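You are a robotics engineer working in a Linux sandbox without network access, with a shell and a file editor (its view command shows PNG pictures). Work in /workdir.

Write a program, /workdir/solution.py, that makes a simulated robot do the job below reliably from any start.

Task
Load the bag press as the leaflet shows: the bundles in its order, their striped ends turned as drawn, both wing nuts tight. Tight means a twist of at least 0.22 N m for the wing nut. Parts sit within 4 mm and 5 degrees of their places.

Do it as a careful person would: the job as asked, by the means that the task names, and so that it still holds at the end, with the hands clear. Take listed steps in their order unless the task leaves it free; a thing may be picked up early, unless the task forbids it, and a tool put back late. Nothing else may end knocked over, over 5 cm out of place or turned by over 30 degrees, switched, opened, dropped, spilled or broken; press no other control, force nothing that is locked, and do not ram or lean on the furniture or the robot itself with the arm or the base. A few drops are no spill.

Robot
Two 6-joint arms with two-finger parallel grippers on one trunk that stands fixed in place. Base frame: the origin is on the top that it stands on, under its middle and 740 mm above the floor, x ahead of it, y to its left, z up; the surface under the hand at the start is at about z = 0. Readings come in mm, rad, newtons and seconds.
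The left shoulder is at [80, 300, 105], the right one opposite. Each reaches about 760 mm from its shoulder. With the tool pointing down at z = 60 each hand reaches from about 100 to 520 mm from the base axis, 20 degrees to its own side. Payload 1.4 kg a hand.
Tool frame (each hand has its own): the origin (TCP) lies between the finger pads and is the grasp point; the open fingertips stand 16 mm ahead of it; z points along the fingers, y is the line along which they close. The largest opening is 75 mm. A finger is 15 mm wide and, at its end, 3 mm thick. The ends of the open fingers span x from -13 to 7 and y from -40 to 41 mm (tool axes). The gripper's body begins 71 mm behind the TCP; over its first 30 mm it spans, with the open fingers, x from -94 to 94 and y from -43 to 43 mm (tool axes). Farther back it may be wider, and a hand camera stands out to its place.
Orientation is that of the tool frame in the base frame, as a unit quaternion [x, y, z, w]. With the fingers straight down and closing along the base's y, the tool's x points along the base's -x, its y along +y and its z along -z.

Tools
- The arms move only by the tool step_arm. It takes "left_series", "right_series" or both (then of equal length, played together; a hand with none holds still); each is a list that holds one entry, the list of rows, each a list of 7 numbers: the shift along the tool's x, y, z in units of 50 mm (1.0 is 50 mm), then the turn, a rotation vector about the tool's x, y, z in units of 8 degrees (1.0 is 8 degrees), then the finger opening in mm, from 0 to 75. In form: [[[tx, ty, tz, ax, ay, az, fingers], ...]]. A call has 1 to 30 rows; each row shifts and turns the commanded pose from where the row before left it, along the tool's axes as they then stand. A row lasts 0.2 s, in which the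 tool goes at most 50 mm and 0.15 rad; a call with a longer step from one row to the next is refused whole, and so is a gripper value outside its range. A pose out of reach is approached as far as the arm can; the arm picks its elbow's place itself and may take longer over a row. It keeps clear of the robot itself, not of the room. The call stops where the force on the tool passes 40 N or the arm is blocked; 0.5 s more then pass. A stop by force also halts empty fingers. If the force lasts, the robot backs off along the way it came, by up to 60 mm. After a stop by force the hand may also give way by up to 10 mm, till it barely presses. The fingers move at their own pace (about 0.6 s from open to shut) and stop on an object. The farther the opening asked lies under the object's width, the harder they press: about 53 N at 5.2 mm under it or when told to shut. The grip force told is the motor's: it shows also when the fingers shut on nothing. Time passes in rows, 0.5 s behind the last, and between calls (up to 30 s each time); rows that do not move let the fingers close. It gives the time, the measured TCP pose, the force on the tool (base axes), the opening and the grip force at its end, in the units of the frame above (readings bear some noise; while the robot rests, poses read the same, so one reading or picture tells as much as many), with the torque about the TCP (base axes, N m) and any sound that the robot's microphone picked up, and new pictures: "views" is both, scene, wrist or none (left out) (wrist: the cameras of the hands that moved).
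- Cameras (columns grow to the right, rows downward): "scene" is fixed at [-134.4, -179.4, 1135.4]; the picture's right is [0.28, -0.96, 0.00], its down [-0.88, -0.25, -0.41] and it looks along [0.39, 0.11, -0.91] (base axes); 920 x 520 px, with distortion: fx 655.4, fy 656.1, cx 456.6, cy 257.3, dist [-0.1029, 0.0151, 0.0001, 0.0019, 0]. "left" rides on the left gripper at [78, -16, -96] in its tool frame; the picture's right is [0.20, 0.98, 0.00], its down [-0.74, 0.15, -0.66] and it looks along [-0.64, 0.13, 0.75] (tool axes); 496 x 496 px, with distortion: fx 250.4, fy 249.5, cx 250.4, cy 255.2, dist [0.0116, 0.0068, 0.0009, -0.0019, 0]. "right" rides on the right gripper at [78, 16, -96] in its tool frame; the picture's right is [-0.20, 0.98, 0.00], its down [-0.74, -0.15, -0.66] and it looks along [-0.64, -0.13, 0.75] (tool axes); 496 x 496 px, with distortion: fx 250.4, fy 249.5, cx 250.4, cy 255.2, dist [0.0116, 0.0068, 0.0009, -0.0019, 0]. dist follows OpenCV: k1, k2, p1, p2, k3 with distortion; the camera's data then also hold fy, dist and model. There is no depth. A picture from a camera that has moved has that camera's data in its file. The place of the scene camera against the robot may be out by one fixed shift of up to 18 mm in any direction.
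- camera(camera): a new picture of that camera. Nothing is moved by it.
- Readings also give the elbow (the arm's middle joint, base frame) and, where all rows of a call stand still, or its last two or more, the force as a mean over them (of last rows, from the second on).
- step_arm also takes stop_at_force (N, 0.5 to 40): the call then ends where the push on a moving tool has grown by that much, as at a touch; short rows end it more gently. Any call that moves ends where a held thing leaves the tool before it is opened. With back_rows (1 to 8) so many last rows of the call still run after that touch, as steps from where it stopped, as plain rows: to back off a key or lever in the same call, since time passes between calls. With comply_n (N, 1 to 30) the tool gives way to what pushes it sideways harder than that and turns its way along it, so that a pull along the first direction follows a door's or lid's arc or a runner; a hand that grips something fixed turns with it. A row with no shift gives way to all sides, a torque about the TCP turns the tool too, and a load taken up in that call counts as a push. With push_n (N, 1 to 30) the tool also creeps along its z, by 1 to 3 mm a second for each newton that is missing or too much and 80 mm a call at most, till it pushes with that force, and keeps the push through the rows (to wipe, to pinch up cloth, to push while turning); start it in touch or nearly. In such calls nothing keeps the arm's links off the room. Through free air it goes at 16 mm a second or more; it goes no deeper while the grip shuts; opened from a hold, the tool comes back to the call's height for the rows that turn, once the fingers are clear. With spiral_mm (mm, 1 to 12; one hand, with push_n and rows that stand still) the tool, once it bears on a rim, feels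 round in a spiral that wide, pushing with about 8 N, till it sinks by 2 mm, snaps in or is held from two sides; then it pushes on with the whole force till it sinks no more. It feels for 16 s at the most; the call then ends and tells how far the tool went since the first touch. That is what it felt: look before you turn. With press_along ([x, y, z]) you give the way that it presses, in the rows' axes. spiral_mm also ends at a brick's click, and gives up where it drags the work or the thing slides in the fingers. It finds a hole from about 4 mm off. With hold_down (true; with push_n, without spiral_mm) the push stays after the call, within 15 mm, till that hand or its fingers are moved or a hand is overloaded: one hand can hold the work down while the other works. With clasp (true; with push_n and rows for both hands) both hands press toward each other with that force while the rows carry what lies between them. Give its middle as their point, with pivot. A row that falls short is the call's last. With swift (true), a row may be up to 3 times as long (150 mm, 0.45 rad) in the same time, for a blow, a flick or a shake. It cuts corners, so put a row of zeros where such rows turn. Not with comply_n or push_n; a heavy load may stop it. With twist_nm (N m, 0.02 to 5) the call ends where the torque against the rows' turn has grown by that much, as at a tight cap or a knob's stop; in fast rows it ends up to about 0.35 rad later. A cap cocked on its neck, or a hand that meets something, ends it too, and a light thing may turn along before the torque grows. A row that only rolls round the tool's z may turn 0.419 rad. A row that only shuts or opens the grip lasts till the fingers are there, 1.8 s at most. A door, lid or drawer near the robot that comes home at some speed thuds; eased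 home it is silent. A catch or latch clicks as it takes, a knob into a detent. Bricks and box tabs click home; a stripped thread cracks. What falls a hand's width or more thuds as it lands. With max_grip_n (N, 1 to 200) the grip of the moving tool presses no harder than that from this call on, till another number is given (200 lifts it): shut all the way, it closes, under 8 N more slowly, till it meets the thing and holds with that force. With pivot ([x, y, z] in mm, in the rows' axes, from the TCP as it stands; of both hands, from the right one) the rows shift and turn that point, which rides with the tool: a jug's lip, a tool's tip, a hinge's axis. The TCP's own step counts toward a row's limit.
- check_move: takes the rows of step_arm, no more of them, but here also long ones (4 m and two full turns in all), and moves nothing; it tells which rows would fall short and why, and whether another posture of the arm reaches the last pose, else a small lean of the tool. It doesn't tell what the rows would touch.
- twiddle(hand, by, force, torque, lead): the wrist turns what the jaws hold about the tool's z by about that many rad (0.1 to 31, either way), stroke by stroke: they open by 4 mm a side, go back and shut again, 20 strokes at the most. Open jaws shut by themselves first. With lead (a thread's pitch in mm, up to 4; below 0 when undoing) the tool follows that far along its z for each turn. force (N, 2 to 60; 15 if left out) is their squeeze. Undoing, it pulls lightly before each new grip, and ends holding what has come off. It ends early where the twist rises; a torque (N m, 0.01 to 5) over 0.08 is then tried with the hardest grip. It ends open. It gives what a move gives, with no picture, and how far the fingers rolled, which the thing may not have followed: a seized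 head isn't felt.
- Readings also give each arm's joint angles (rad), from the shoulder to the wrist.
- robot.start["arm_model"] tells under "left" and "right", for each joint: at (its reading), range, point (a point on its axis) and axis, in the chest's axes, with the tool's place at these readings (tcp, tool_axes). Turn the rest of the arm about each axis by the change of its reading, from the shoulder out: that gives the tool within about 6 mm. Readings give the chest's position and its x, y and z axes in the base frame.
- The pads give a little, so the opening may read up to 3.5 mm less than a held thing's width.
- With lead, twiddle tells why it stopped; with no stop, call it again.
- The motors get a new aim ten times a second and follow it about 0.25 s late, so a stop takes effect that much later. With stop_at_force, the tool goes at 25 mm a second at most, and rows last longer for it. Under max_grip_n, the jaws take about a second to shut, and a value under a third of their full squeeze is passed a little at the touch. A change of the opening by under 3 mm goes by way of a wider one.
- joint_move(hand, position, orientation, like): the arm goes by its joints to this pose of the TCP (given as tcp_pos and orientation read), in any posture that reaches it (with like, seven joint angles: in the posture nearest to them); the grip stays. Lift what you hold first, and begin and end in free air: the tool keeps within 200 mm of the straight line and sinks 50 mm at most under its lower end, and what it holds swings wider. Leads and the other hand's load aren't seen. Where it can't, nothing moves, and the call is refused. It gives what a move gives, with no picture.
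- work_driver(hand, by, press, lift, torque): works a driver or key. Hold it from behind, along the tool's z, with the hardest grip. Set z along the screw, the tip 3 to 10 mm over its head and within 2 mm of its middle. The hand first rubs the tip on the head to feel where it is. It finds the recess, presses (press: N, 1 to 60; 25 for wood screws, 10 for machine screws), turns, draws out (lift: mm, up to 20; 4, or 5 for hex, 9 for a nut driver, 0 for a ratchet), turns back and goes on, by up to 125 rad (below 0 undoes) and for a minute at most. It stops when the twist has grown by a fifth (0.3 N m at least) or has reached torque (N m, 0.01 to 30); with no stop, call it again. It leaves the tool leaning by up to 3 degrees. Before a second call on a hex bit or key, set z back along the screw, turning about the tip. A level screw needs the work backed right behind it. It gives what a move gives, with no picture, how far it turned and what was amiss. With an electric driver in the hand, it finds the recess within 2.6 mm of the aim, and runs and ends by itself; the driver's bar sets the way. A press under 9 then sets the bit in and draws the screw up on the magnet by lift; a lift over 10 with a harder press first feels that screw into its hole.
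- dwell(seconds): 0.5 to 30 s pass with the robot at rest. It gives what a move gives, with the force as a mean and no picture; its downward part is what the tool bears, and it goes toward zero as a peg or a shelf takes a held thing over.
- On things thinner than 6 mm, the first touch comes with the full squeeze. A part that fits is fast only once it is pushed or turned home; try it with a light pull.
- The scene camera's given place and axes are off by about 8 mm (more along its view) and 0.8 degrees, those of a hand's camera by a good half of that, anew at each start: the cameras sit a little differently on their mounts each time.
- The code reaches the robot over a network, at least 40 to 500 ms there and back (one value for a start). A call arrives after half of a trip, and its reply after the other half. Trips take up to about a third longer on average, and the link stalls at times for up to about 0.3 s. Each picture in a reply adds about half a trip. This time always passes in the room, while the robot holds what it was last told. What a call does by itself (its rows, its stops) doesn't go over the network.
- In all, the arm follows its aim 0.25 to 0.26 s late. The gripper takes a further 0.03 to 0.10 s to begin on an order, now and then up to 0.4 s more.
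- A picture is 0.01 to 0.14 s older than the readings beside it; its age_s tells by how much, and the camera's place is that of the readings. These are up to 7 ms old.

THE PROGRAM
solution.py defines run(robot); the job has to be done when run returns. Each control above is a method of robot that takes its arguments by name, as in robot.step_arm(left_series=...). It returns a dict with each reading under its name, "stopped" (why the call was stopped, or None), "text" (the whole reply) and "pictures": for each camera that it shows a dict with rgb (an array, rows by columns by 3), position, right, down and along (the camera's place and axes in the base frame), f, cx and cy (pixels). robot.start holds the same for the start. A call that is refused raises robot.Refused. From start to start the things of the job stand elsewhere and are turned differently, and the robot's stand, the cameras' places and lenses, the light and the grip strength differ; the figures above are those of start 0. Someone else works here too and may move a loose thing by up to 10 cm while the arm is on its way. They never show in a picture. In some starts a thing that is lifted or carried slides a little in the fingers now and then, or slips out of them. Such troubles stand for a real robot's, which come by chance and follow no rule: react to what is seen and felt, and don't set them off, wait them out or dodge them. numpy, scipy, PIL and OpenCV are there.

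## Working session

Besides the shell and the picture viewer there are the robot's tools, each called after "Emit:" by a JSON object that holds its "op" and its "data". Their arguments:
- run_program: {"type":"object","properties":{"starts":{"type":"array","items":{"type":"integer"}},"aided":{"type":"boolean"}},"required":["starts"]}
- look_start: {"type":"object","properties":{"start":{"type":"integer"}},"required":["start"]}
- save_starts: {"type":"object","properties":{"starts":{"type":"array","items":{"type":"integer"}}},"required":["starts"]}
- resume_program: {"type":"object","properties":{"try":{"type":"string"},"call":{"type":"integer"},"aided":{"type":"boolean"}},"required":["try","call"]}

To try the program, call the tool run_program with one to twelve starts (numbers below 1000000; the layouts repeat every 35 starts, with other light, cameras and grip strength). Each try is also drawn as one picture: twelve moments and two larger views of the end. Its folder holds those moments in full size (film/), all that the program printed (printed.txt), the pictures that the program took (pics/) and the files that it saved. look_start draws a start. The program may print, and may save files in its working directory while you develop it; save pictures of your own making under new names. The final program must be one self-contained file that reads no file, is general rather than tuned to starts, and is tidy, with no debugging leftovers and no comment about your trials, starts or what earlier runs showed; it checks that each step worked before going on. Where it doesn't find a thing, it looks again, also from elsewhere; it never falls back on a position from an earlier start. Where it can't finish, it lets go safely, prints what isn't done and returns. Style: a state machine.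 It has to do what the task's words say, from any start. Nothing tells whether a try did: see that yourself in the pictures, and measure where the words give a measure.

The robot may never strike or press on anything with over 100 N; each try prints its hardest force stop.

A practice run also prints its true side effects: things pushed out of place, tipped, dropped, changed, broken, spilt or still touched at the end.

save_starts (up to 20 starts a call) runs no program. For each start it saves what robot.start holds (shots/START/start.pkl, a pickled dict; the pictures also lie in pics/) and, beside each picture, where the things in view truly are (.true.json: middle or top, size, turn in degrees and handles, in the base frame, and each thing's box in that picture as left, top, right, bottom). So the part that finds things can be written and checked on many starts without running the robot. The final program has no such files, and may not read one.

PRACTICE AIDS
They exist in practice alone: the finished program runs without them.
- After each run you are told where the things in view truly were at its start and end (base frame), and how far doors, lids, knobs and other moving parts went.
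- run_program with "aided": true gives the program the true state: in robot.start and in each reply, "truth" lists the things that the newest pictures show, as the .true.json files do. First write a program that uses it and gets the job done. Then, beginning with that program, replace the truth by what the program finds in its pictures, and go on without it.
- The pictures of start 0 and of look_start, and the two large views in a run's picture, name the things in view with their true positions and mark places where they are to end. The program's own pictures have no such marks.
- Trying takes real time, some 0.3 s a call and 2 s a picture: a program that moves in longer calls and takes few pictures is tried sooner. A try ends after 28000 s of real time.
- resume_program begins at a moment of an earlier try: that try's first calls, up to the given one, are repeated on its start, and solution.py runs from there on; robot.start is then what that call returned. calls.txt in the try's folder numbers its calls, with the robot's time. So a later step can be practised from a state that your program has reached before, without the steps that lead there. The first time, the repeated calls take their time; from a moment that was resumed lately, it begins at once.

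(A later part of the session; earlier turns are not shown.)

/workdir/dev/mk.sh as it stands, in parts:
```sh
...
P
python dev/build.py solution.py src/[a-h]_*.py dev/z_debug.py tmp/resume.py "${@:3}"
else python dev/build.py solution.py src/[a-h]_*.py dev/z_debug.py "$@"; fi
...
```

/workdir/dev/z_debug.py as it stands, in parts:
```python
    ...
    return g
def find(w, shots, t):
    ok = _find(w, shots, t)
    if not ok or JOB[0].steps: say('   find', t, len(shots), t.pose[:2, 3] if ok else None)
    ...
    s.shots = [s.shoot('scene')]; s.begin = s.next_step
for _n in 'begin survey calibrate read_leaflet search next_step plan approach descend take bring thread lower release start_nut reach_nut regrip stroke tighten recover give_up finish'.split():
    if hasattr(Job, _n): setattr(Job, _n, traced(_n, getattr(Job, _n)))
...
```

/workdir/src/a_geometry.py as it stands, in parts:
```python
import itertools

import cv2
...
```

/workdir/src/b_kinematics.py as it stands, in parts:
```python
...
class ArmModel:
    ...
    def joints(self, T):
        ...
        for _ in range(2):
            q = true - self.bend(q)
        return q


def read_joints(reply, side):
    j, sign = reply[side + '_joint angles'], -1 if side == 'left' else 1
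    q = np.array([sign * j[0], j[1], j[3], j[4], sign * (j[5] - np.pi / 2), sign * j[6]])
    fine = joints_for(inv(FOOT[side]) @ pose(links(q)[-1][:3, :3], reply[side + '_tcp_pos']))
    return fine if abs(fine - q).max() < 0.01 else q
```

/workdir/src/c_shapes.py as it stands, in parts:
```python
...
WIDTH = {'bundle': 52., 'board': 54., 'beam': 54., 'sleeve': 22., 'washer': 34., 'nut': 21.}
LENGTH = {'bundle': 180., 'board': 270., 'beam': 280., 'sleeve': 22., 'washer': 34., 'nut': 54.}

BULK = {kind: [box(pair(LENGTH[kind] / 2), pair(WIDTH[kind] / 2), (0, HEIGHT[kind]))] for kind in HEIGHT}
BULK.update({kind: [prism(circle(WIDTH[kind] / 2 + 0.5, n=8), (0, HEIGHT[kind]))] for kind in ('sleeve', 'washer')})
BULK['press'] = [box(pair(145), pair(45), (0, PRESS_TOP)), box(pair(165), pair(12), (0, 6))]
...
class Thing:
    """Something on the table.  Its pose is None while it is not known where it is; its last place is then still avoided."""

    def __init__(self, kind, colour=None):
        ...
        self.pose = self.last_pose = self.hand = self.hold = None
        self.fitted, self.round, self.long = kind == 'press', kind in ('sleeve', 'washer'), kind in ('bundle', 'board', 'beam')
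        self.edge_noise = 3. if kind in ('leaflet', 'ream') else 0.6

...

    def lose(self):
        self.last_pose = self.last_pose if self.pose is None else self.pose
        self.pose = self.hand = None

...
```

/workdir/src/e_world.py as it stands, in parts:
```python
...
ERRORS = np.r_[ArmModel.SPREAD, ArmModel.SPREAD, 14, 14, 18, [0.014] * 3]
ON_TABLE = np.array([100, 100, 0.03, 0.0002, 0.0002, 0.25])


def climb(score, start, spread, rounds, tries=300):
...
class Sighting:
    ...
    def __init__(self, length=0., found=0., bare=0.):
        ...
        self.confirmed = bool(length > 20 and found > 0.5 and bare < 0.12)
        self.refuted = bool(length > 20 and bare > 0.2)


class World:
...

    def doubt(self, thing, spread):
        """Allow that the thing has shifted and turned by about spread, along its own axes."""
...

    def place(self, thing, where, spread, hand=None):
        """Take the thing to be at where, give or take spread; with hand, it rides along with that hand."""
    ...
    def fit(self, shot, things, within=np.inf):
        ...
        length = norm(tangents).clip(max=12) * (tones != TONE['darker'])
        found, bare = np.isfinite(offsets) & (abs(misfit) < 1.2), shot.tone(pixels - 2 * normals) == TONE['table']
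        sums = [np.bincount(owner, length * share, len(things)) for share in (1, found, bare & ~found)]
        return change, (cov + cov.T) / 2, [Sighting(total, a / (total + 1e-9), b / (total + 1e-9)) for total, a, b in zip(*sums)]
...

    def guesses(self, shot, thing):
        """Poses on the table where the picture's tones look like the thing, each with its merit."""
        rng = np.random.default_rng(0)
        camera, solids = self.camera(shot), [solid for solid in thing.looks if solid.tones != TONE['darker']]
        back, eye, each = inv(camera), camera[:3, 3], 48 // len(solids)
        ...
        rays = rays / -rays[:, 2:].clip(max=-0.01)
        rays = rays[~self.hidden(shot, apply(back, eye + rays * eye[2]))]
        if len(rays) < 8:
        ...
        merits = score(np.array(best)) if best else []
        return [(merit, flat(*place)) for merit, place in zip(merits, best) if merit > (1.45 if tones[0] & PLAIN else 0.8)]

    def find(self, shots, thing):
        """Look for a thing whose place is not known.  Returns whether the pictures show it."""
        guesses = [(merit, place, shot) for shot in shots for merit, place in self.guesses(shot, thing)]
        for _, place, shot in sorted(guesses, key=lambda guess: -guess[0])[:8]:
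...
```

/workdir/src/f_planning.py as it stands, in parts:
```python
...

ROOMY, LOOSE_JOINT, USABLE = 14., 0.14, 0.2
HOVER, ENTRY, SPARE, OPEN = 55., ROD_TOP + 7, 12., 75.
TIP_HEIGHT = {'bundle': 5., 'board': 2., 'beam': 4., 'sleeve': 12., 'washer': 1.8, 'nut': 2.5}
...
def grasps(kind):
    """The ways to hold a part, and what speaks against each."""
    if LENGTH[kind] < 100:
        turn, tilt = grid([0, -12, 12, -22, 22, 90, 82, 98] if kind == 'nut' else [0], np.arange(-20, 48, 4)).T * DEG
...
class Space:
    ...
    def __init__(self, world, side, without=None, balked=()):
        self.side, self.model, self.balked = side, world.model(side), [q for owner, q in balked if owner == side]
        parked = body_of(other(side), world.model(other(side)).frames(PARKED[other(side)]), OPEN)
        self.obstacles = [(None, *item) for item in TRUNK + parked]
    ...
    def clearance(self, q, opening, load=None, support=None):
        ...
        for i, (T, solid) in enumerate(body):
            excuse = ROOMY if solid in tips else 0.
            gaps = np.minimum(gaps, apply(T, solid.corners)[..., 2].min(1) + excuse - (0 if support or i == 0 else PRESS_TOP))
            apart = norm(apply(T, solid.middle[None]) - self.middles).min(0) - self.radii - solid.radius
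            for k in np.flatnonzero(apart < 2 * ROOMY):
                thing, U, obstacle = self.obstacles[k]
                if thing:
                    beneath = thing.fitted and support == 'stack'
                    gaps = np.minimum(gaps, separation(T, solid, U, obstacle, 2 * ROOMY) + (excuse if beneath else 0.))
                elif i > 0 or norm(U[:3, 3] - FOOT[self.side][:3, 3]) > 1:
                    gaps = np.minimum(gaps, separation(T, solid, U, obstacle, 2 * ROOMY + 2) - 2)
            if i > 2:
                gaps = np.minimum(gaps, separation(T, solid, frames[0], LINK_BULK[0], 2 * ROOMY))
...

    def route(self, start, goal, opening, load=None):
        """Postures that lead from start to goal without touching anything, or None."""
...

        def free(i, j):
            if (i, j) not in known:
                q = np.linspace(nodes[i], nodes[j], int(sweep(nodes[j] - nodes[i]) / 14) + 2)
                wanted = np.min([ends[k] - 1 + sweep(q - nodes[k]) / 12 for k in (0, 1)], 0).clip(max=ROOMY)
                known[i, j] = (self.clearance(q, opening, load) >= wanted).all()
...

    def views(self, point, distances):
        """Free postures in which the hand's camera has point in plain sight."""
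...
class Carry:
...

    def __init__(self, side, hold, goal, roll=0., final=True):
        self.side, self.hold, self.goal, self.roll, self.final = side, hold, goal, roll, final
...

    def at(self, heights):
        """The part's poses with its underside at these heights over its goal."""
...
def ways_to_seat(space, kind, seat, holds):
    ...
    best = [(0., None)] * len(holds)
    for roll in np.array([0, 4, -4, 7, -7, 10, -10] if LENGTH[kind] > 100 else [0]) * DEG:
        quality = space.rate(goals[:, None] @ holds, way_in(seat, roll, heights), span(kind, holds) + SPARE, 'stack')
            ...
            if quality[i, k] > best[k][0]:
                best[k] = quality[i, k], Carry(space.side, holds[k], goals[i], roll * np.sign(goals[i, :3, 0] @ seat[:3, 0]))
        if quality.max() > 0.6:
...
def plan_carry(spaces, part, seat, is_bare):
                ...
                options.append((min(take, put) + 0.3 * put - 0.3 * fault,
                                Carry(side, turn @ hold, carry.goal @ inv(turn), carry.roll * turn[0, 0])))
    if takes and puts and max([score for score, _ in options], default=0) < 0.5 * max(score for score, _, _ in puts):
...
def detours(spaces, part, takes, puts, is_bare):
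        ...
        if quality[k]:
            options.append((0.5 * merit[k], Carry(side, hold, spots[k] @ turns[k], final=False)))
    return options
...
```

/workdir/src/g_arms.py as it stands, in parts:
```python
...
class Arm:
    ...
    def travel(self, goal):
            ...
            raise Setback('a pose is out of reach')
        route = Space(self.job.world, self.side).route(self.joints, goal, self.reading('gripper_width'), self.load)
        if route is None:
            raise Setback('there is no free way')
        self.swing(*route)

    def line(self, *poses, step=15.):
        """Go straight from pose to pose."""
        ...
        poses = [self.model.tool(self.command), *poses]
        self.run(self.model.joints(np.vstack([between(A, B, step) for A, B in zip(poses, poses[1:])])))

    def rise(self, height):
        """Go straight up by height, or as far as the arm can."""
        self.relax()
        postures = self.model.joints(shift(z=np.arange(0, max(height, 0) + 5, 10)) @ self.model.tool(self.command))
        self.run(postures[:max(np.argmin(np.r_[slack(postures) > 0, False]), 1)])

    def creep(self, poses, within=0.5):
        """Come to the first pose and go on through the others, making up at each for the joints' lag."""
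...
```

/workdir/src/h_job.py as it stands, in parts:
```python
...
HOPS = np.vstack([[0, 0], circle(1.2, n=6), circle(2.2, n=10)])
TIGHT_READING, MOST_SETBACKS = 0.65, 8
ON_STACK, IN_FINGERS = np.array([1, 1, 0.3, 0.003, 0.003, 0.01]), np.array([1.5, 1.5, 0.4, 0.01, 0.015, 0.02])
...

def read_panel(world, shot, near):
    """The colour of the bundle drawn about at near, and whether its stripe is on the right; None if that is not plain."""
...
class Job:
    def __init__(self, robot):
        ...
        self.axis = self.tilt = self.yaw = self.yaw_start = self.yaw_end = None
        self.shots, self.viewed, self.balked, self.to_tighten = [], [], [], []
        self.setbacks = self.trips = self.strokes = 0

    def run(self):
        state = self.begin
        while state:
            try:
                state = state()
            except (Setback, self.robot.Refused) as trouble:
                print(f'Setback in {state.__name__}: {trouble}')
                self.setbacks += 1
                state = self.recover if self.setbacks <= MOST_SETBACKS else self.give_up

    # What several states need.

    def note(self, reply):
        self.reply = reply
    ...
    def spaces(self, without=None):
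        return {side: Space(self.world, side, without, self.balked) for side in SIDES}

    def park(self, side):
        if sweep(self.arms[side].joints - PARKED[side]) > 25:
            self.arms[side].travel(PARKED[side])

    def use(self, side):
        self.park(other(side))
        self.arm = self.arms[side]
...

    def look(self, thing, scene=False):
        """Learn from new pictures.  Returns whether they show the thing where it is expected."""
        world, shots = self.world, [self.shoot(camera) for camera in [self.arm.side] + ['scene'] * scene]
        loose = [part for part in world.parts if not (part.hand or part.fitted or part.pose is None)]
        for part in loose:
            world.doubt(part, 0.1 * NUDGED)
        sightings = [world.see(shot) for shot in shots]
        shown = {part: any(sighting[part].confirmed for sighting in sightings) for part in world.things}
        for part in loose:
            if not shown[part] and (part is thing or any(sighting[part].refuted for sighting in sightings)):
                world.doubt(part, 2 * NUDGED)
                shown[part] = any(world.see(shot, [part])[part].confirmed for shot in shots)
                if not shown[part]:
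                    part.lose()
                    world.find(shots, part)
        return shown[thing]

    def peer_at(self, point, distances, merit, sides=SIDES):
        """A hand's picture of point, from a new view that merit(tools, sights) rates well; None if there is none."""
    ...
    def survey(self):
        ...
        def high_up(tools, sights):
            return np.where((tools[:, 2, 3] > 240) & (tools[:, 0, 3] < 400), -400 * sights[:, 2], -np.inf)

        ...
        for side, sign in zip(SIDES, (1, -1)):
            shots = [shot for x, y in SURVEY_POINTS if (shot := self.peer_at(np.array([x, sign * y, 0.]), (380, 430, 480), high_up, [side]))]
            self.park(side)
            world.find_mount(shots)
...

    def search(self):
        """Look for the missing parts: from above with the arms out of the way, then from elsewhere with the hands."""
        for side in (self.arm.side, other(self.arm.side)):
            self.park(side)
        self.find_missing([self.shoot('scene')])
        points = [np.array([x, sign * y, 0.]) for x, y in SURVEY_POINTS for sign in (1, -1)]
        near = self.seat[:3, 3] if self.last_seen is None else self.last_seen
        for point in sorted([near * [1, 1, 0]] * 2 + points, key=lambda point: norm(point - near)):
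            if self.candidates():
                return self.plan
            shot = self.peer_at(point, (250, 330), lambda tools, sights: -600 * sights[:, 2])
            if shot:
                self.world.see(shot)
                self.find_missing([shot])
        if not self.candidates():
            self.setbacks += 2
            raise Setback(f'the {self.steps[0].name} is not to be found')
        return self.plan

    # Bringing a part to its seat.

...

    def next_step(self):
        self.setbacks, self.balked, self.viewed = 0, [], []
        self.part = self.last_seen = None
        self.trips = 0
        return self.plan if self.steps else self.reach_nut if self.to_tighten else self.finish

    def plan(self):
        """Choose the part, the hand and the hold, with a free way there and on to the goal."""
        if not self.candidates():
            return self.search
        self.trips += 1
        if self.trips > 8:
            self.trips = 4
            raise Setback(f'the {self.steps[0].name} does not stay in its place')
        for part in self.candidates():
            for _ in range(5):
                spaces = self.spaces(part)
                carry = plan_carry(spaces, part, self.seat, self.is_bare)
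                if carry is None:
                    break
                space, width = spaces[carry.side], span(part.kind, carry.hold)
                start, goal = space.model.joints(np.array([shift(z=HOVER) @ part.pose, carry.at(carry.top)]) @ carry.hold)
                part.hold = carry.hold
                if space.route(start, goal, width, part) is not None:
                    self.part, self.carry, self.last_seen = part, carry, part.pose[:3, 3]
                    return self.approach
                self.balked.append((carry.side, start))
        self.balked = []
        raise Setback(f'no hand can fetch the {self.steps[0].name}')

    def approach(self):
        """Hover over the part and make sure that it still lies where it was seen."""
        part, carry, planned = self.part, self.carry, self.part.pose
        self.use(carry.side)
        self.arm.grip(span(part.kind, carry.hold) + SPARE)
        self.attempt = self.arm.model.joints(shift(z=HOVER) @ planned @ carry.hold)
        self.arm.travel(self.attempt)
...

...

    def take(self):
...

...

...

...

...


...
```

View /workdir/tmp/a.png

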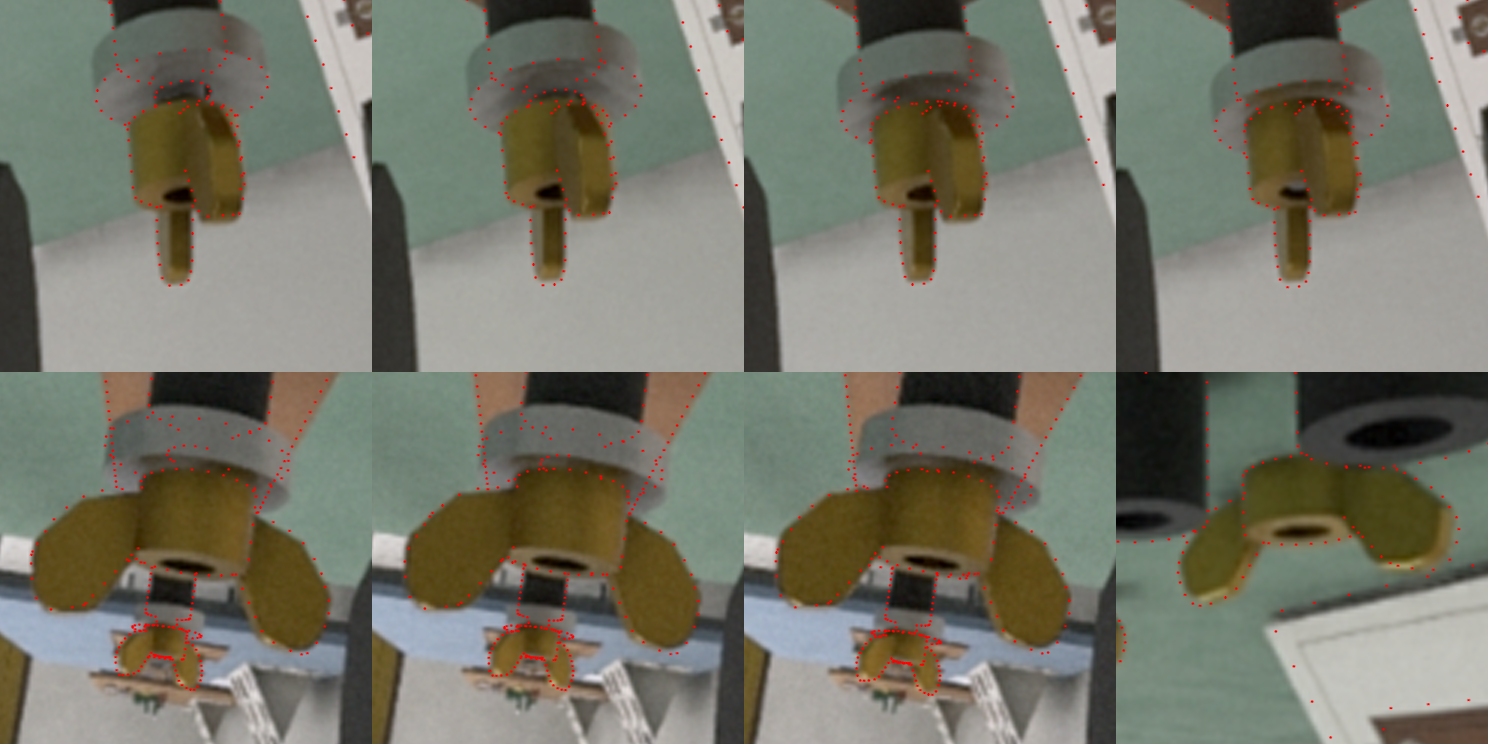

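```bash
cd /workdir && cp -r src tmp/src_030 && cat > tmp/e1.py <<'E'
import sys; sys.path.insert(0,'/workdir/dev')
from ed import F
with F('src/b_kinematics.py') as f:
    f.rep('''            q = true - self.bend(q)
        return q
''','''            q = true - self.bend(q)
        return q

    def upward(self, q, height):
        """Postures that lift the tool from q by height: straight up while the arm can, then by leaning back at the shoulder."""
        tool, heights = self.tool(q), np.linspace(0, height, int(height / 8) + 2)
        postures = np.vstack([q, self.joints(shift(z=heights[1:]) @ tool)])
        last = np.argmin(np.r_[slack(postures[1:]) > 0.04, False])
        reach = norm(tool[:2, 3] - self.foot[:2, 3]) - SHOULDER[0]
        postures[last:] = postures[last] - np.outer(heights[last:] - heights[last], [0, 1 / max(reach, 150), 0, 0, 0, 0])
        return postures[1:]
''')
with F('src/e_world.py') as f:
    f.rep('''ON_TABLE = np.array([100, 100, 0.03, 0.0002, 0.0002, 0.25])
''','''ON_TABLE = np.array([100, 100, 0.03, 0.0002, 0.0002, 0.25])
SLIDE, PINCH = np.array([1, 0.1, 1, 0.002, 0.006, 0.002]), shift(z=10)
''')
    f.cut('    def doubt(self, thing, spread):','    def place(','''    def doubt(self, thing, spread, frame=np.eye(4)):
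        """Allow that the thing has shifted and turned by about spread, along its own axes or those of a frame on it."""
        block, R = self.block[thing], frame[:3, :3]
        moves = np.block([[R, np.cross(frame[:3, 3], R.T).T], [0 * R, R]]) * spread
        moves[5] *= not thing.round
        self.cov[block, block] += moves @ moves.T

''')
    f.rep('''        found, bare = np.isfinite(offsets) & (abs(misfit) < 1.2), shot.tone(pixels - 2 * normals) == TONE['table']
''','''        found = np.isfinite(offsets) & (abs(misfit) < 1 + 0.4 * norm(pulls))
        bare = shot.tone(pixels - 2 * normals) == TONE['table']
''')
    f.rep('''    def guesses(self, shot, thing):
        """Poses on the table where the picture's tones look like the thing, each with its merit."""
''','''    def find_in_fingers(self, shot, part):
        """Take a held part to have slid or swung between the fingers, if the picture fits that clearly better."""
        self.doubt(part, 0.3 * SLIDE, part.hold @ PINCH)
        hold, cov = part.hold, self.cov
        best = self.fit(shot, [part])[2][0].found + 0.08, hold, np.zeros(len(cov)), cov
        for swing in np.arange(-16, 17, 2 if part.long else 8) * DEG:
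            part.hold, self.cov = hold @ PINCH @ spin(1, swing) @ inv(PINCH), cov.copy()
            self.doubt(part, SLIDE * [3, 1, 2, 1, 3 if part.long else 12, 1], part.hold @ PINCH)
            change, narrowed, (sighting,) = self.fit(shot, [part], within=8.)
            if sighting.confirmed and sighting.found > best[0]:
                best = sighting.found, part.hold, change, narrowed
        part.hold = best[1]
        self.accept(*best[2:])

    def guesses(self, shot, thing, z):
        """Poses at the height z where the picture's tones look like the thing, each with its merit."""
''')
    f.rep('''        camera, solids = self.camera(shot), [solid''','''        camera, solids = shift(z=-z) @ self.camera(shot), [solid''')
    f.rep('''rays = rays[~self.hidden(shot, apply(back, eye + rays * eye[2]))]''','''rays = rays[~self.hidden(shot, apply(back, eye + rays * (eye[2] - 1)))]''')
    f.rep('''        return [(merit, flat(*place)) for''','''        return [(merit, flat(*place, z)) for''')
    f.rep('''    def find(self, shots, thing):
        """Look for a thing whose place is not known.  Returns whether the pictures show it."""
        guesses = [(merit, place, shot) for shot in shots for merit, place in self.guesses(shot, thing)]''','''    def find(self, shots, thing, z=0.):
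        """Look for a thing whose place is not known, on the table or at the height z.  Returns whether the pictures show it."""
        guesses = [(merit, place, shot) for shot in shots for merit, place in self.guesses(shot, thing, z)]''')
with F('src/f_planning.py') as f:
    f.rep("ROOMY, LOOSE_JOINT, USABLE = 14., 0.14, 0.2","ROOMY, LOAD_MARGIN, LOOSE_JOINT, USABLE = 14., 8., 0.14, 0.2")
    f.rep("HOVER, ENTRY, SPARE, OPEN = 55., ROD_TOP + 7, 12., 75.","HOVER, ENTRY, HEADROOM, SPARE, OPEN = 55., ROD_TOP + 7, 32., 12., 75.")
    f.rep("if LENGTH[kind] < 100:","if kind not in LONG:")
    f.rep("if LENGTH[kind] > 100 else [0]","if kind in LONG else [0]")
    f.rep('''        self.side, self.model, self.balked = side, world.model(side), [q for owner, q in balked if owner == side]
''','''        self.side, self.model, self.press = side, world.model(side), world.press
        self.balked = [q for owner, q in balked if owner == side]
''')
    f.rep('''            excuse = ROOMY if solid in tips else 0.
''','''            excuse, margin = ROOMY * (solid in tips), LOAD_MARGIN * bool(load and i == len(body) - 1)
''')
    f.rep('''            for k in np.flatnonzero(apart < 2 * ROOMY):
                thing, U, obstacle = self.obstacles[k]
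                if thing:
                    beneath = thing.fitted and support == 'stack'
                    gaps = np.minimum(gaps, separation(T, solid, U, obstacle, 2 * ROOMY) + (excuse if beneath else 0.))
                elif i > 0 or norm(U[:3, 3] - FOOT[self.side][:3, 3]) > 1:
                    gaps = np.minimum(gaps, separation(T, solid, U, obstacle, 2 * ROOMY + 2) - 2)
''','''            for k in np.flatnonzero(apart < 2 * ROOMY + margin):
                thing, U, obstacle = self.obstacles[k]
                if thing or i > 0 or norm(U[:3, 3] - FOOT[self.side][:3, 3]) > 1:
                    kept = margin + (-excuse * (thing.fitted and support == 'stack') if thing else 2)
                    gaps = np.minimum(gaps, separation(T, solid, U, obstacle, 2 * ROOMY + max(kept, 0)) - kept)
''')
    f.cut('    def route(self','        def free(i, j):','''    def route(self, start, goal, opening, load=None, leeway=1.):
        """Postures that lead from start to goal, or None.  They come closer to things than either end does by leeway at most."""
        ends = self.clearance(np.array([start, goal]), opening, load)
        rng = np.random.default_rng(0)
        nodes = np.array([start, goal, *(self.model.upward(q, height)[-1] for q in (start, goal) for height in (15, 35, 70))])
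        known = {}

''')
    f.rep("wanted = np.min([ends[k] - 1 + sweep(q - nodes[k]) / 12 for k in (0, 1)], 0).clip(max=ROOMY)","wanted = np.min([ends[k] - leeway + sweep(q - nodes[k]) / (8 * leeway) for k in (0, 1)], 0).clip(max=ROOMY)")
    f.rep('''    def views(self, point, distances):''','''    def way_off(self, part, opening):
        """The sideways shift that frees a part, just gripped, from what lies close beside it."""
        shifts = shift(*np.vstack([[0, 0], circle(6, n=8), circle(12, n=8)]).T)
        poses = shift(z=8) @ shifts @ part.pose
        q = self.model.joints(shift(z=[[0], [HOVER - 8]]) @ poses @ part.hold)
        room = np.min([self.clearance(np.nan_to_num(q[0]), opening, support='stack')]
                      + [separation(poses, BULK[part.kind][0], U, obstacle, 7) for _, U, obstacle in self.obstacles], 0)
        return shifts[np.where(slack(q).min(0) > 0.02, room - norm(shifts[:, :2, 3]) / 5, -np.inf).argmax()]

    def views(self, point, distances):''')
    f.cut('    def __init__(self, side, hold, goal, roll=0., final=True):','    def at(self, heights):','''    def __init__(self, space, hold, goal, roll=0., final=True):
        self.side, self.press, self.hold, self.roll, self.final = space.side, space.press, hold, roll, final
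        self.place, self.top = (inv(self.press.pose) @ goal, ENTRY) if final else (goal, goal[2, 3] + HOVER)

    @property
    def goal(self):
        return self.press.pose @ self.place if self.final else self.place

''')
    f.rep("Carry(space.side, holds[k], goals[i],","Carry(space, holds[k], goals[i],")
    f.rep("Carry(side, turn @ hold, carry.goal","Carry(space, turn @ hold, carry.goal")
    f.rep("Carry(side, hold, spots[k] @ turns[k], final=False)","Carry(spaces[side], hold, spots[k] @ turns[k], final=False)")
with F('src/c_shapes.py') as f:
    f.rep("""'washer': 34., 'nut': 54.}
""","""'washer': 34., 'nut': 54.}
LONG, ROUND = ('bundle', 'board', 'beam'), ('sleeve', 'washer')
""")
    f.rep("for kind in ('sleeve', 'washer')})","for kind in ROUND})")
    f.rep("kind == 'press', kind in ('sleeve', 'washer'), kind in ('bundle', 'board', 'beam')","kind == 'press', kind in ROUND, kind in LONG")
with F('src/g_arms.py') as f:
    f.rep('''        route = Space(self.job.world, self.side).route(self.joints, goal, self.reading('gripper_width'), self.load)
        if route is None:
            raise Setback('there is no free way')
        self.swing(*route)
''','''        space = Space(self.job.world, self.side)
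        for leeway in (1., 4.):
            route = space.route(self.joints, goal, self.reading('gripper_width'), self.load, leeway)
            if route is not None:
                return self.swing(*route)
        raise Setback('there is no free way')
''')
    f.rep('''    def line(self, *poses, step=15.):''','''    def line(self, *poses, step=15., **options):''')
    f.rep('''for A, B in zip(poses, poses[1:])])))''','''for A, B in zip(poses, poses[1:])])), **options)''')
    f.cut('    def rise(self, height):','    def creep(','''    def rise(self, height):
        self.relax()
        self.run(self.model.upward(self.command, max(height, 0)))

''')
E
python tmp/e1.py && cat dev/ed.py
```

```text
class F:
    def __init__(s,p): s.p='/workdir/'+p; s.s=open(s.p).read()
    def rep(s,a,b):
        assert s.s.count(a)==1,(s.s.count(a),a); s.s=s.s.replace(a,b); return s
    def cut(s,a,b,new):
        assert s.s.count(a)==1,(s.s.count(a),a); i=s.s.index(a); j=s.s.index(b,i+1) if b else len(s.s); s.s=s.s[:i]+new+s.s[j:]; return s
    def __enter__(s): return s
    def __exit__(s,e,*a):
        if e is None: open(s.p,'w').write(s.s)
```

```bash
cd /workdir && cat > tmp/e2.py <<'E'
import sys; sys.path.insert(0,'/workdir/dev')
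from ed import F
with F('src/a_geometry.py') as f:
    f.rep("import itertools\n","import collections\nimport contextlib\nimport itertools\n")
with F('src/c_shapes.py') as f:
    f.rep('''        self.last_pose = self.last_pose if self.pose is None else self.pose
''','''        if self.pose is not None:
            self.last_pose = None if self.pose[2, 3] > 10 else self.pose
''')
    f.rep('its last place is then still avoided.','its last place on the table is still avoided.')
with F('src/e_world.py') as f:
    f.rep('''if the picture fits that clearly better."""
        self.doubt(part, 0.3 * SLIDE, part.hold @ PINCH)
        hold, cov = part.hold, self.cov
        best = self.fit(shot, [part])[2][0].found + 0.08, hold, np.zeros(len(cov)), cov
''','''if the picture fits that clearly better.
        Returns whether the picture shows the part at all."""
        self.doubt(part, 0.3 * SLIDE, part.hold @ PINCH)
        hold, cov, (unmoved,) = part.hold, self.cov, self.fit(shot, [part])[2]
        best = unmoved.confirmed * (unmoved.found + 0.08), hold, np.zeros(len(cov)), cov
''')
    f.rep('''        self.accept(*best[2:])
''','''        self.accept(*best[2:])
        return best[0] > 0
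''')
    f.rep('''        self.refuted = bool(length > 20 and bare > 0.2)
''','''        self.refuted = bool(length > 20 and bare > 0.2)
        self.likely = bool(length > 20 and found > 0.3 and not self.refuted)
''')
with F('src/h_job.py') as f:
    f.cut('TIGHT_READING, MOST','def read_panel','''TIGHT_READING = 0.65
ON_STACK, IN_FINGERS = np.array([1, 1, 0.3, 0.003, 0.003, 0.01]), np.array([1.5, 1.5, 0.8, 0.01, 0.015, 0.02])
NUDGED = np.array([2, 2, 0, 0, 0, 0.02])
PATIENCE = collections.defaultdict(lambda: 16, survey=4, search=7, recover=10, regrip=80, stroke=80)


''')
    f.cut('''        self.shots, self.viewed, self.balked''','    # What several states need.','''        self.shots, self.viewed, self.balked, self.to_tighten = [], [], [], []
        self.visits = collections.Counter()

    def run(self):
        """Pass from state to state.  Within one step of the job, no state is entered more often than PATIENCE allows."""
        state = self.begin
        while state:
            name = state.__name__
            self.visits[name] += 1
            try:
                state = state() if self.visits[name] <= PATIENCE[name] else self.give_up()
            except (Setback, self.robot.Refused) as trouble:
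                print(f'Setback in {name}: {trouble}')
                state = self.recover

''')
    f.rep('''        return {side: Space(self.world, side, without, self.balked) for side in SIDES}
''','''        return {side: Space(self.world, side, without, self.balked) for side in SIDES}

    def balk(self):
        """Do not come at the part in the same way again."""
        if self.attempt:
            self.balked.append(self.attempt)
        self.attempt = None
''')
    f.cut('    def look(self','    def peer_at','''    def look(self, thing, scene=False):
        """Learn from new pictures.  Loose parts that they do not show where expected are looked for."""
        world, shots = self.world, [self.shoot(camera) for camera in [self.arm.side] + ['scene'] * scene]
        if thing.hand and not world.find_in_fingers(shots[0], thing) and thing.long and self.carry.final:
            raise Setback(f'the {thing} lies askew in the fingers')
        loose = [part for part in world.parts if not (part.hand or part.fitted or part.pose is None)]
        for part in loose:
            world.doubt(part, 0.1 * NUDGED)
        sightings = [world.see(shot) for shot in shots]
        for part in loose:
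            own = [sighting[part] for sighting in sightings]
            if not any(sighting.confirmed for sighting in own) and (part is thing or any(sighting.refuted for sighting in own)):
                world.doubt(part, 2 * NUDGED)
                if not any(world.see(shot, [part])[part].likely for shot in shots):
                    part.lose()
                    world.find(shots, part)

''')
    f.rep("(tools[:, 2, 3] > 240) & (tools[:, 0, 3] < 400)","(tools[:, 2, 3] > 225) & (tools[:, 0, 3] < 400)")
    f.rep('''            shots = [shot for x, y in SURVEY_POINTS if (shot := self.peer_at(np.array([x, sign * y, 0.]), (380, 430, 480), high_up, [side]))]
''','''            shots = [self.peer_at(np.array([x, sign * y, 0.]), range(350, 651, 50), high_up, [side]) for x, y in SURVEY_POINTS]
            shots = [shot for shot in shots if shot]
''')
    f.cut('    def search(self):','    # Bringing a part','''    def search(self):
        """Look for the part that is needed: from above with the arms out of the way, then from elsewhere with the hands."""
        def learn(shot):
            self.world.see(shot)
            self.find_missing([shot])
            if self.part and self.part.pose is None and self.part.kind == 'bundle':
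                self.world.find([shot], self.part, self.seat[2, 3])

        for side in (self.arm.side, other(self.arm.side)):
            self.park(side)
        learn(self.shoot('scene'))
        points = [np.array([x, sign * y, 0.]) for x, y in SURVEY_POINTS for sign in (1, -1)]
        near = self.seat[:3, 3] if self.last_seen is None else self.last_seen
        for point in sorted([near * [1, 1, 0]] * 2 + points, key=lambda point: norm(point - near)):
            if not self.candidates() and (shot := self.peer_at(point, (250, 330, 410), lambda tools, sights: -600 * sights[:, 2])):
                learn(shot)
        return self.plan

''')
    f.cut('    def next_step(self):','    def approach(self):','''    def next_step(self):
        self.visits.clear()
        self.balked, self.viewed = [], []
        self.part = self.last_seen = self.attempt = None
        return self.plan if self.steps else self.reach_nut if self.to_tighten else self.finish

    def plan(self):
        """Choose the part, the hand and the hold, with a free way there and on to the goal."""
        if not self.candidates():
            return self.search
        if self.visits['plan'] > 4:
            self.balk()
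        for part in self.candidates():
            for _ in range(5):
                spaces = self.spaces(part)
                carry = plan_carry(spaces, part, self.seat, self.is_bare)
                if carry is None:
                    break
                space, width = spaces[carry.side], span(part.kind, carry.hold)
                start, goal = space.model.joints(np.array([shift(z=HOVER) @ part.pose, carry.at(carry.top)]) @ carry.hold)
                part.hold, self.attempt = carry.hold, (carry.side, start)
                if space.route(start, space.model.upward(goal, HEADROOM)[-1], width, part) is not None:
                    self.part, self.carry, self.last_seen = part, carry, part.pose[:3, 3]
                    return self.approach
                self.balk()
        self.balked = []
        raise Setback(f'no hand can fetch the {self.steps[0].name}')

''')
    f.rep('''        part, carry, planned = self.part, self.carry, self.part.pose
''','''        part, carry = self.part, self.carry
''')
    f.rep('''        self.attempt = self.arm.model.joints(shift(z=HOVER) @ planned @ carry.hold)
        self.arm.travel(self.attempt)
        return self.descend''','''        self.arm.travel(self.attempt[1])
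        return self.descend''')
    f.cut('    def take(self):','    def screwing(self','''    def grips(self, hold):
        return -6 < self.arm.reading('gripper_width') - span(self.part.kind, hold) < 3

    def take(self):
        """Shut the fingers on the part and lift it, away from whatever it may touch."""
        arm, part = self.arm, self.part
        arm.grip(0)
        if not self.grips(self.carry.hold):
            raise Setback('the fingers missed the part')
        self.world.place(part, part.pose, IN_FINGERS * [1, 1, 1, 1, 1, 8 if part.kind == 'nut' else 1], arm.side)
        self.origin = Space(self.world, arm.side).way_off(part, span(part.kind, part.hold)) @ part.pose
        self.visits['bring'] = 0
        arm.line(*shift(z=[8, HOVER]) @ self.origin @ part.hold)
        self.look(part, scene=part.long)
        return self.bring

    def way(self, heights):
        """The tool's poses that hold the part at these heights over its goal."""
        return self.offset @ self.carry.at(heights) @ self.part.hold

    def bring(self):
        """Carry the part to over its goal, as it now lies in the fingers; if it will not do so, back to where it lay."""
        arm, part, hold = self.arm, self.part, self.part.hold
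        space, carry = Space(self.world, arm.side), self.carry
        if carry.final:
            (_, carry), = ways_to_seat(space, part.kind, self.seat, hold[None])
        if carry is None or self.visits['bring'] > 3:
            carry = Carry(space, hold, self.origin, final=False)
        self.carry, self.offset = carry, np.eye(4)
        arm.travel(arm.model.upward(arm.model.joints(self.way(carry.top)), HEADROOM * carry.final)[-1])
        self.look(part, scene=part.long)
        if not carry.final:
            return self.lower
        if np.greater(gap(hold, part.hold), (4, 2.5 * DEG)).any():
            return self.bring
        arm.swing(arm.model.joints(self.way(carry.top)))
        if part.kind == 'bundle':
            return self.lower
        self.look(part, scene=part.long)
        return self.thread

    def press_down(self, z):
        """Command the part down to the height z, whatever it meets on the way."""
        tools = self.way(np.linspace(self.part.pose[2, 3], z, 5))
        self.arm.shove(tools[[1, 2, 3, 4, 4]] @ inv(tools[0]))

    def sinks(self, depth):
        """Press the part to depth under the rods' tops.  Returns whether each of its holes follows."""
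        part = self.part
        self.press_down(ROD_TOP - depth)
        self.look(part, scene=part.long)
        return apply(part.pose, [(x * part.long, 0, 0) for x in pair(ROD_X)])[:, 2].max() < ROD_TOP - 0.37 * depth

    def thread(self):
        """Feel the part onto the rods: where it stands on their tops, lift it and try a little aside."""
        arm, part = self.arm, self.part
        for hop in HOPS * (1.6 if part.long else 1):
            self.offset = shift(*hop)
            tools = self.way([ENTRY, ROD_TOP + 4, ROD_TOP + 2.5, ROD_TOP + 1])
            arm.line(tools[0], step=5)
            arm.creep(tools)
            if self.sinks(6) and (part.kind == 'nut' or self.sinks(14)):
                return self.start_nut if part.kind == 'nut' else self.lower
        self.visits['bring'] += 3
        raise Setback(f'the {part} does not go onto the rods')

    def lower(self):
        """Bring the part down onto what is to bear it."""
        arm, part, carry = self.arm, self.part, self.carry
        z, aimed = carry.goal[2, 3], part.kind == 'bundle' and carry.final
        if part.pose[2, 3] > z + 12:
            heights = np.linspace(min(part.pose[2, 3], carry.top), z + (20 if aimed else 8), 6)[1:]
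            arm.line(*self.way(heights), step=12, stop_at_force=20)
        if aimed:
            self.look(part, scene=True)
            arm.line(self.way(z + 8), step=6)
            arm.creep(self.way(z + np.array([8, 5, 2, -0.5])))
        else:
            self.press_down(z - 1)
        if carry.final and abs(part.pose[2, 3] - z) > 3:
            raise Setback(f'the {part} does not come to rest at its height')
        return self.release

    def release(self):
        """Let go and rise."""
        arm, part, carry = self.arm, self.part, self.carry
        z, width = carry.goal[2, 3], span(part.kind, part.hold)
        tools = self.way(np.linspace(z, min(carry.top, z + 90), 5)[1:])
        self.world.place(part, flat(*part.pose[:2, 3], yaw_of(part.pose), z), ON_STACK)
        part.fitted, self.attempt = carry.final, None
        arm.grip(width + SPARE)
        arm.line(*tools, step=25)
        self.look(part, scene=part.long)
        return self.inspect if carry.final else self.plan

    def inspect(self):
        """End the step.  What no rod holds, or was not felt onto one, is first checked from the side."""
        part, along = self.part, self.seat[:3, 0]
        if part.kind == 'bundle' or not part.fitted:
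            for _ in range(3):
                shot = self.peer_at(apply(part.pose, [0, 0, HEIGHT[part.kind] + 3]), (190, 230, 270),
                                    lambda tools, sights: 1500 * (0.5 - abs(sights @ along)), [self.arm.side])
                self.world.doubt(part, NUDGED)
                if self.world.see(shot := shot or self.shoot('scene'))[part].confirmed:
                    break
            else:
                part.lose()
            part.fitted = part.pose is not None and (
                part.kind != 'bundle' or np.less(gap(part.pose, self.seat), (2.5, 3 * DEG)).all())
            if not part.fitted:
                return self.search if part.pose is None else self.plan
        if part.kind == 'nut':
            self.to_tighten = [part] + self.to_tighten + [part] * len(self.to_tighten)
        self.steps.pop(0)
        return self.next_step

    # The nuts.

    def start_nut(self):
        """Give the nut its first turn with the hand that brought it."""
        nut, opening = self.part, span('nut', self.part.hold) + SPARE
        self.axis, angles = self.seat[:2, 3], -np.arange(1, 21) * 6 * DEG
        free = Space(self.world, self.arm.side).rate(self.screwing(angles) @ self.arm.tool, shift(z=[0, 5]), opening, 'stack') > 0
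        nut.fitted = True
        if count := np.argmin(np.r_[free, False]):
            self.arm.shove(self.screwing(angles[:count]), twist_nm=0.35)
        self.let_go_of_nut(opening)
        self.arm.rise(15)
        return self.inspect

''')
    f.rep('''        self.attempt = self.arm.model.joints(shift(z=12) @ tool)
        self.arm.travel(self.attempt)
        self.arm.line(tool, step=6)
        self.strokes = 0
''','''        self.attempt = side, self.arm.model.upward(self.arm.model.joints(tool), 15)[-1]
        self.arm.travel(self.attempt[1])
        self.arm.line(tool, step=6)
''')
    f.rep('''        self.strokes += 1
        if self.strokes > 70:
            raise Setback('the nut does not come tight')
''','')
    f.rep('''        if not -6 < arm.reading('gripper_width') - span('nut', inv(nut.pose) @ tools[-1]) < 3:
''','''        if not self.grips(inv(nut.pose) @ tools[-1]):
''')
    f.rep("        arm.line(shift(z=15) @ arm.tool)\n","        arm.rise(15)\n")
    f.cut('    def recover(self):','    def finish(self):','''    def get_clear(self):
        """Open the fingers, if they are shut, and rise."""
        arm, part = self.arm, self.part
        if arm.opening == 0:
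            arm.grip(span(part.kind, self.carry.hold) + SPARE if self.steps else AROUND_WINGS)
        arm.rise(min(HOVER, 260 - arm.tool[2, 3]))

    def recover(self):
        """Get clear, work out where the part is, and take up the step again."""
        arm, part = self.arm, self.part
        self.note(self.robot.dwell(seconds=1))
        if arm.load and not part.fitted and self.grips(part.hold):
            arm.rise(self.carry.top - part.pose[2, 3])
            return self.bring
        if arm.load and part.fitted:
            self.let_go_of_nut(0)
        if arm.load:
            self.last_seen, seat = part.pose[:3, 3], self.seat
            if norm(self.last_seen[:2] - seat[:2, 3]) < 30:
                self.world.place(part, flat(*seat[:2, 3], yaw_of(part.pose), seat[2, 3]), ON_STACK * [2, 2, 1, 1, 1, 5])
                self.get_clear()
                return self.inspect
            part.lose()
        else:
            self.balk()
        self.get_clear()
        if not self.steps:
            return self.begin if self.steps is None else self.next_step if part is None else self.reach_nut
        if part and part.fitted:
            return self.inspect
        if part:
            part.lose()
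        return self.search

    def give_up(self):
        """Set down what is held, get clear as far as may be, and say what is left undone."""
        def set_down():
            if (part := self.arm.load) and not part.fitted:
                self.arm.line(shift(z=-part.pose[2, 3]) @ self.arm.tool, stop_at_force=10)

        def leave():
            if self.arm.load:
                self.arm.load.lose()
            self.park(self.arm.side)

        for move in (set_down, self.get_clear, leave):
            with contextlib.suppress(Setback, self.robot.Refused):
                move()
        print('Not done:', 'the whole job' if self.steps is None else ', '.join([*map(str, self.steps), 'tighten the nuts']))

''')
    f.rep('''        print('The press is loaded and both nuts are tight.')
        return None
''','''        print('The press is loaded and both nuts are tight.')
''')
with F('dev/z_debug.py') as f:
    f.rep("lower release start_nut","lower release inspect start_nut")
    f.rep('''def find(w, shots, t):
    ok = _find(w, shots, t)''','''_fif = World.find_in_fingers
def fif(w, shot, t):
    h = t.hold; ok = _fif(w, shot, t); d = untwist(h @ inv(t.hold)) * [1, 1, 1, 57, 57, 57]
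    if not ok or abs(d).max() > 1e-6: say('   SLID' if ok else '   UNSEEN', shot.n, d)
    return ok
World.find_in_fingers = fif
def find(w, shots, t, *a):
    ok = _find(w, shots, t, *a)''')
E
python tmp/e2.py && bash dev/mk.sh && cat dev/layout.py dev/t_plan.py | head -70
```

```text
1858 solution.py
import sys; sys.path[:0]=['/workdir/src','/workdir/dev']
from c_shapes import *
import geo
np.set_printoptions(precision=2,suppress=True,linewidth=200)
KIND={'press board':'board','top beam':'beam','spacer sleeve':'sleeve','thick washer':'washer','wing nut':'nut'}
PC={(330,0):(0,2,7,12,14,15,21,22,26,30,31,32,34),(330,50):(1,3,16),(330,100):(8,11,20,25),(330,150):(28,),(330,200):(23,),(330,-100):(9,17,27),(330,-200):(13,33),(330,-300):(18,),(280,-50):(5,24),(280,0):(19,),(280,50):(10,),(280,100):(29,),(230,0):(4,)}
def from_truth(ts):
    out=[]
    for t in ts:
        n=t['name']; P=flat(*t['centre'][:2],t['yaw']*DEG,t['foot_top_z'][0])
        if n in KIND: out.append(Thing(KIND[n],P))
        elif 'bundle' in n: out.append(Thing('bundle',P,n.split()[0]))
        elif n=='leaflet': out.append(Thing('leaflet',P@spin(2,np.pi/2)@shift(-96)))
    return out
def layout(s):
    th=from_truth(geo.things(s)); c=[k for k,v in PC.items() if s%35 in v]
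    th.append(Thing('press',flat(*c[0],np.pi/2) if c else flat(400,130,133*DEG))); return th
import sys; sys.path[:0]=['/workdir/dev','/workdir/src']
from layout import *
from f_planning import *
import time
rng=np.random.default_rng(int(sys.argv[1]))
def errs():
    e=np.zeros(24); e[6:12]=rng.normal(0,[.5,.5,.7,2.2,1,2])*DEG; e[0]=4.2*e[9]/DEG; return e
for s in (map(int,sys.argv[2:]) if sys.argv[2:] else range(35)):
    models={sd:ArmModel(sd,errs()) for sd in SIDES}
    th=layout(s); press=th[-1]; press.fitted=True; t0=time.time(); o=[]; z=30; c=press.pose[:2,3]
    def bare(P): return (P[...,0]>0)&(P[...,0]<650)&(abs(P[...,1])<700)&~((abs(P[...,0]-c[0]-320)<105)&(abs(P[...,1]-c[1]-440)<155))
    steps=[('orange',0,np.pi),('board',0,0),('purple',0,0),('board',0,0),('pink',0,np.pi),('beam',0,0)]+[(k,x,0) for k in('sleeve','washer','nut') for x in pair(115)]
    q={sd:PARKED[sd] for sd in SIDES}
    for k,x,turn in steps:
        c_=[t for t in th if k in(t.kind,t.colour) and not t.fitted]
        if not c_: o.append('?'); continue
        seat=press.pose@flat(x,0,turn,z if k!='nut' else 171); t=min(c_,key=lambda t:norm(t.pose[:2,3]-seat[:2,3])); w=k[:2]+':'
        for i in range(3):
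            p=plan_carry(models,th,t,seat,bare)
            if p is None: w+='FAIL%s'%t.pose[:2,3]; break
            m=models[p.side]; w+=p.side[0]; q[other(p.side)]=PARKED[other(p.side)]
            a=m.joints(shift(z=HOVER)@t.pose@p.hold); b=m.joints(p.way[-1]@p.goal@p.hold)
            if Space(models,p.side,th).route(q[p.side],a,span(t.kind,p.hold)+SPARE) is None: w+='(NOWAY1)'
            if Space(models,p.side,[u for u in th if u is not t]).route(a,b,span(t.kind,p.hold),(t.kind,inv(p.hold))) is None: w+='(NOWAY2)'
            t.pose=p.goal; q[p.side]=b
            if p.final: break
        t.pose=seat; t.fitted=True; o.append(w)
        if x>=0: z+=HEIGHT[t.kind]
    if 'FAIL' in str(o) or 'NOWAY' in str(o): print(s,' '.join(o),'%.0fs'%(time.time()-t0),flush=True)
```

```bash
cd /workdir && ls && wc -l src/*.py dev/*.py && ls runs | tail -8
```

```text
__pycache__
dev
pics
runs
shots
solution.py
src
start0
tmp
   112 src/a_geometry.py
   107 src/b_kinematics.py
   191 src/c_shapes.py
    82 src/d_pictures.py
   304 src/e_world.py
   263 src/f_planning.py
   117 src/g_arms.py
   586 src/h_job.py
    41 dev/ba.py
     5 dev/build.py
     2 dev/cal0.py
    13 dev/crop.py
    12 dev/draw.py
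     9 dev/ed.py
    23 dev/errm.py
    25 dev/errm2.py
    27 dev/ex1.py
    22 dev/ex2.py
    12 dev/ex3.py
    38 dev/ex_common.py
    20 dev/geo.py
    85 dev/gt.py
    27 dev/hand.py
    15 dev/held.py
    40 dev/kin.py
     5 dev/lastcmd.py
    17 dev/layout.py
     8 dev/mont.py
    18 dev/replay.py
    17 dev/summ.py
    39 dev/t_cal.py
    34 dev/t_col.py
    34 dev/t_col2.py
     9 dev/t_crop.py
    42 dev/t_fing.py
     7 dev/t_lab.py
    13 dev/t_leaf.py
    19 dev/t_leaf2.py
    29 dev/t_plan.py
     9 dev/t_read.py
    19 dev/t_res.py
    19 dev/t_scene.py
    30 dev/vis0.py
    46 dev/vis1.py
    34 dev/vt.py
    19 dev/x1.py
    55 dev/x10.py
    14 dev/x11.py
    17 dev/x12.py
    39 dev/x13.py
    22 dev/x2.py
    13 dev/x3.py
    18 dev/x4.py
    61 dev/x5.py
    13 dev/x6.py
    57 dev/x7.py
     7 dev/x8.py
    18 dev/x9.py
    56 dev/xc.py
   103 dev/z_debug.py
  3138 total
030_start2
030_start20
030_start3
030_start4
030_start6
031_start2
032_start2
033_start2
```

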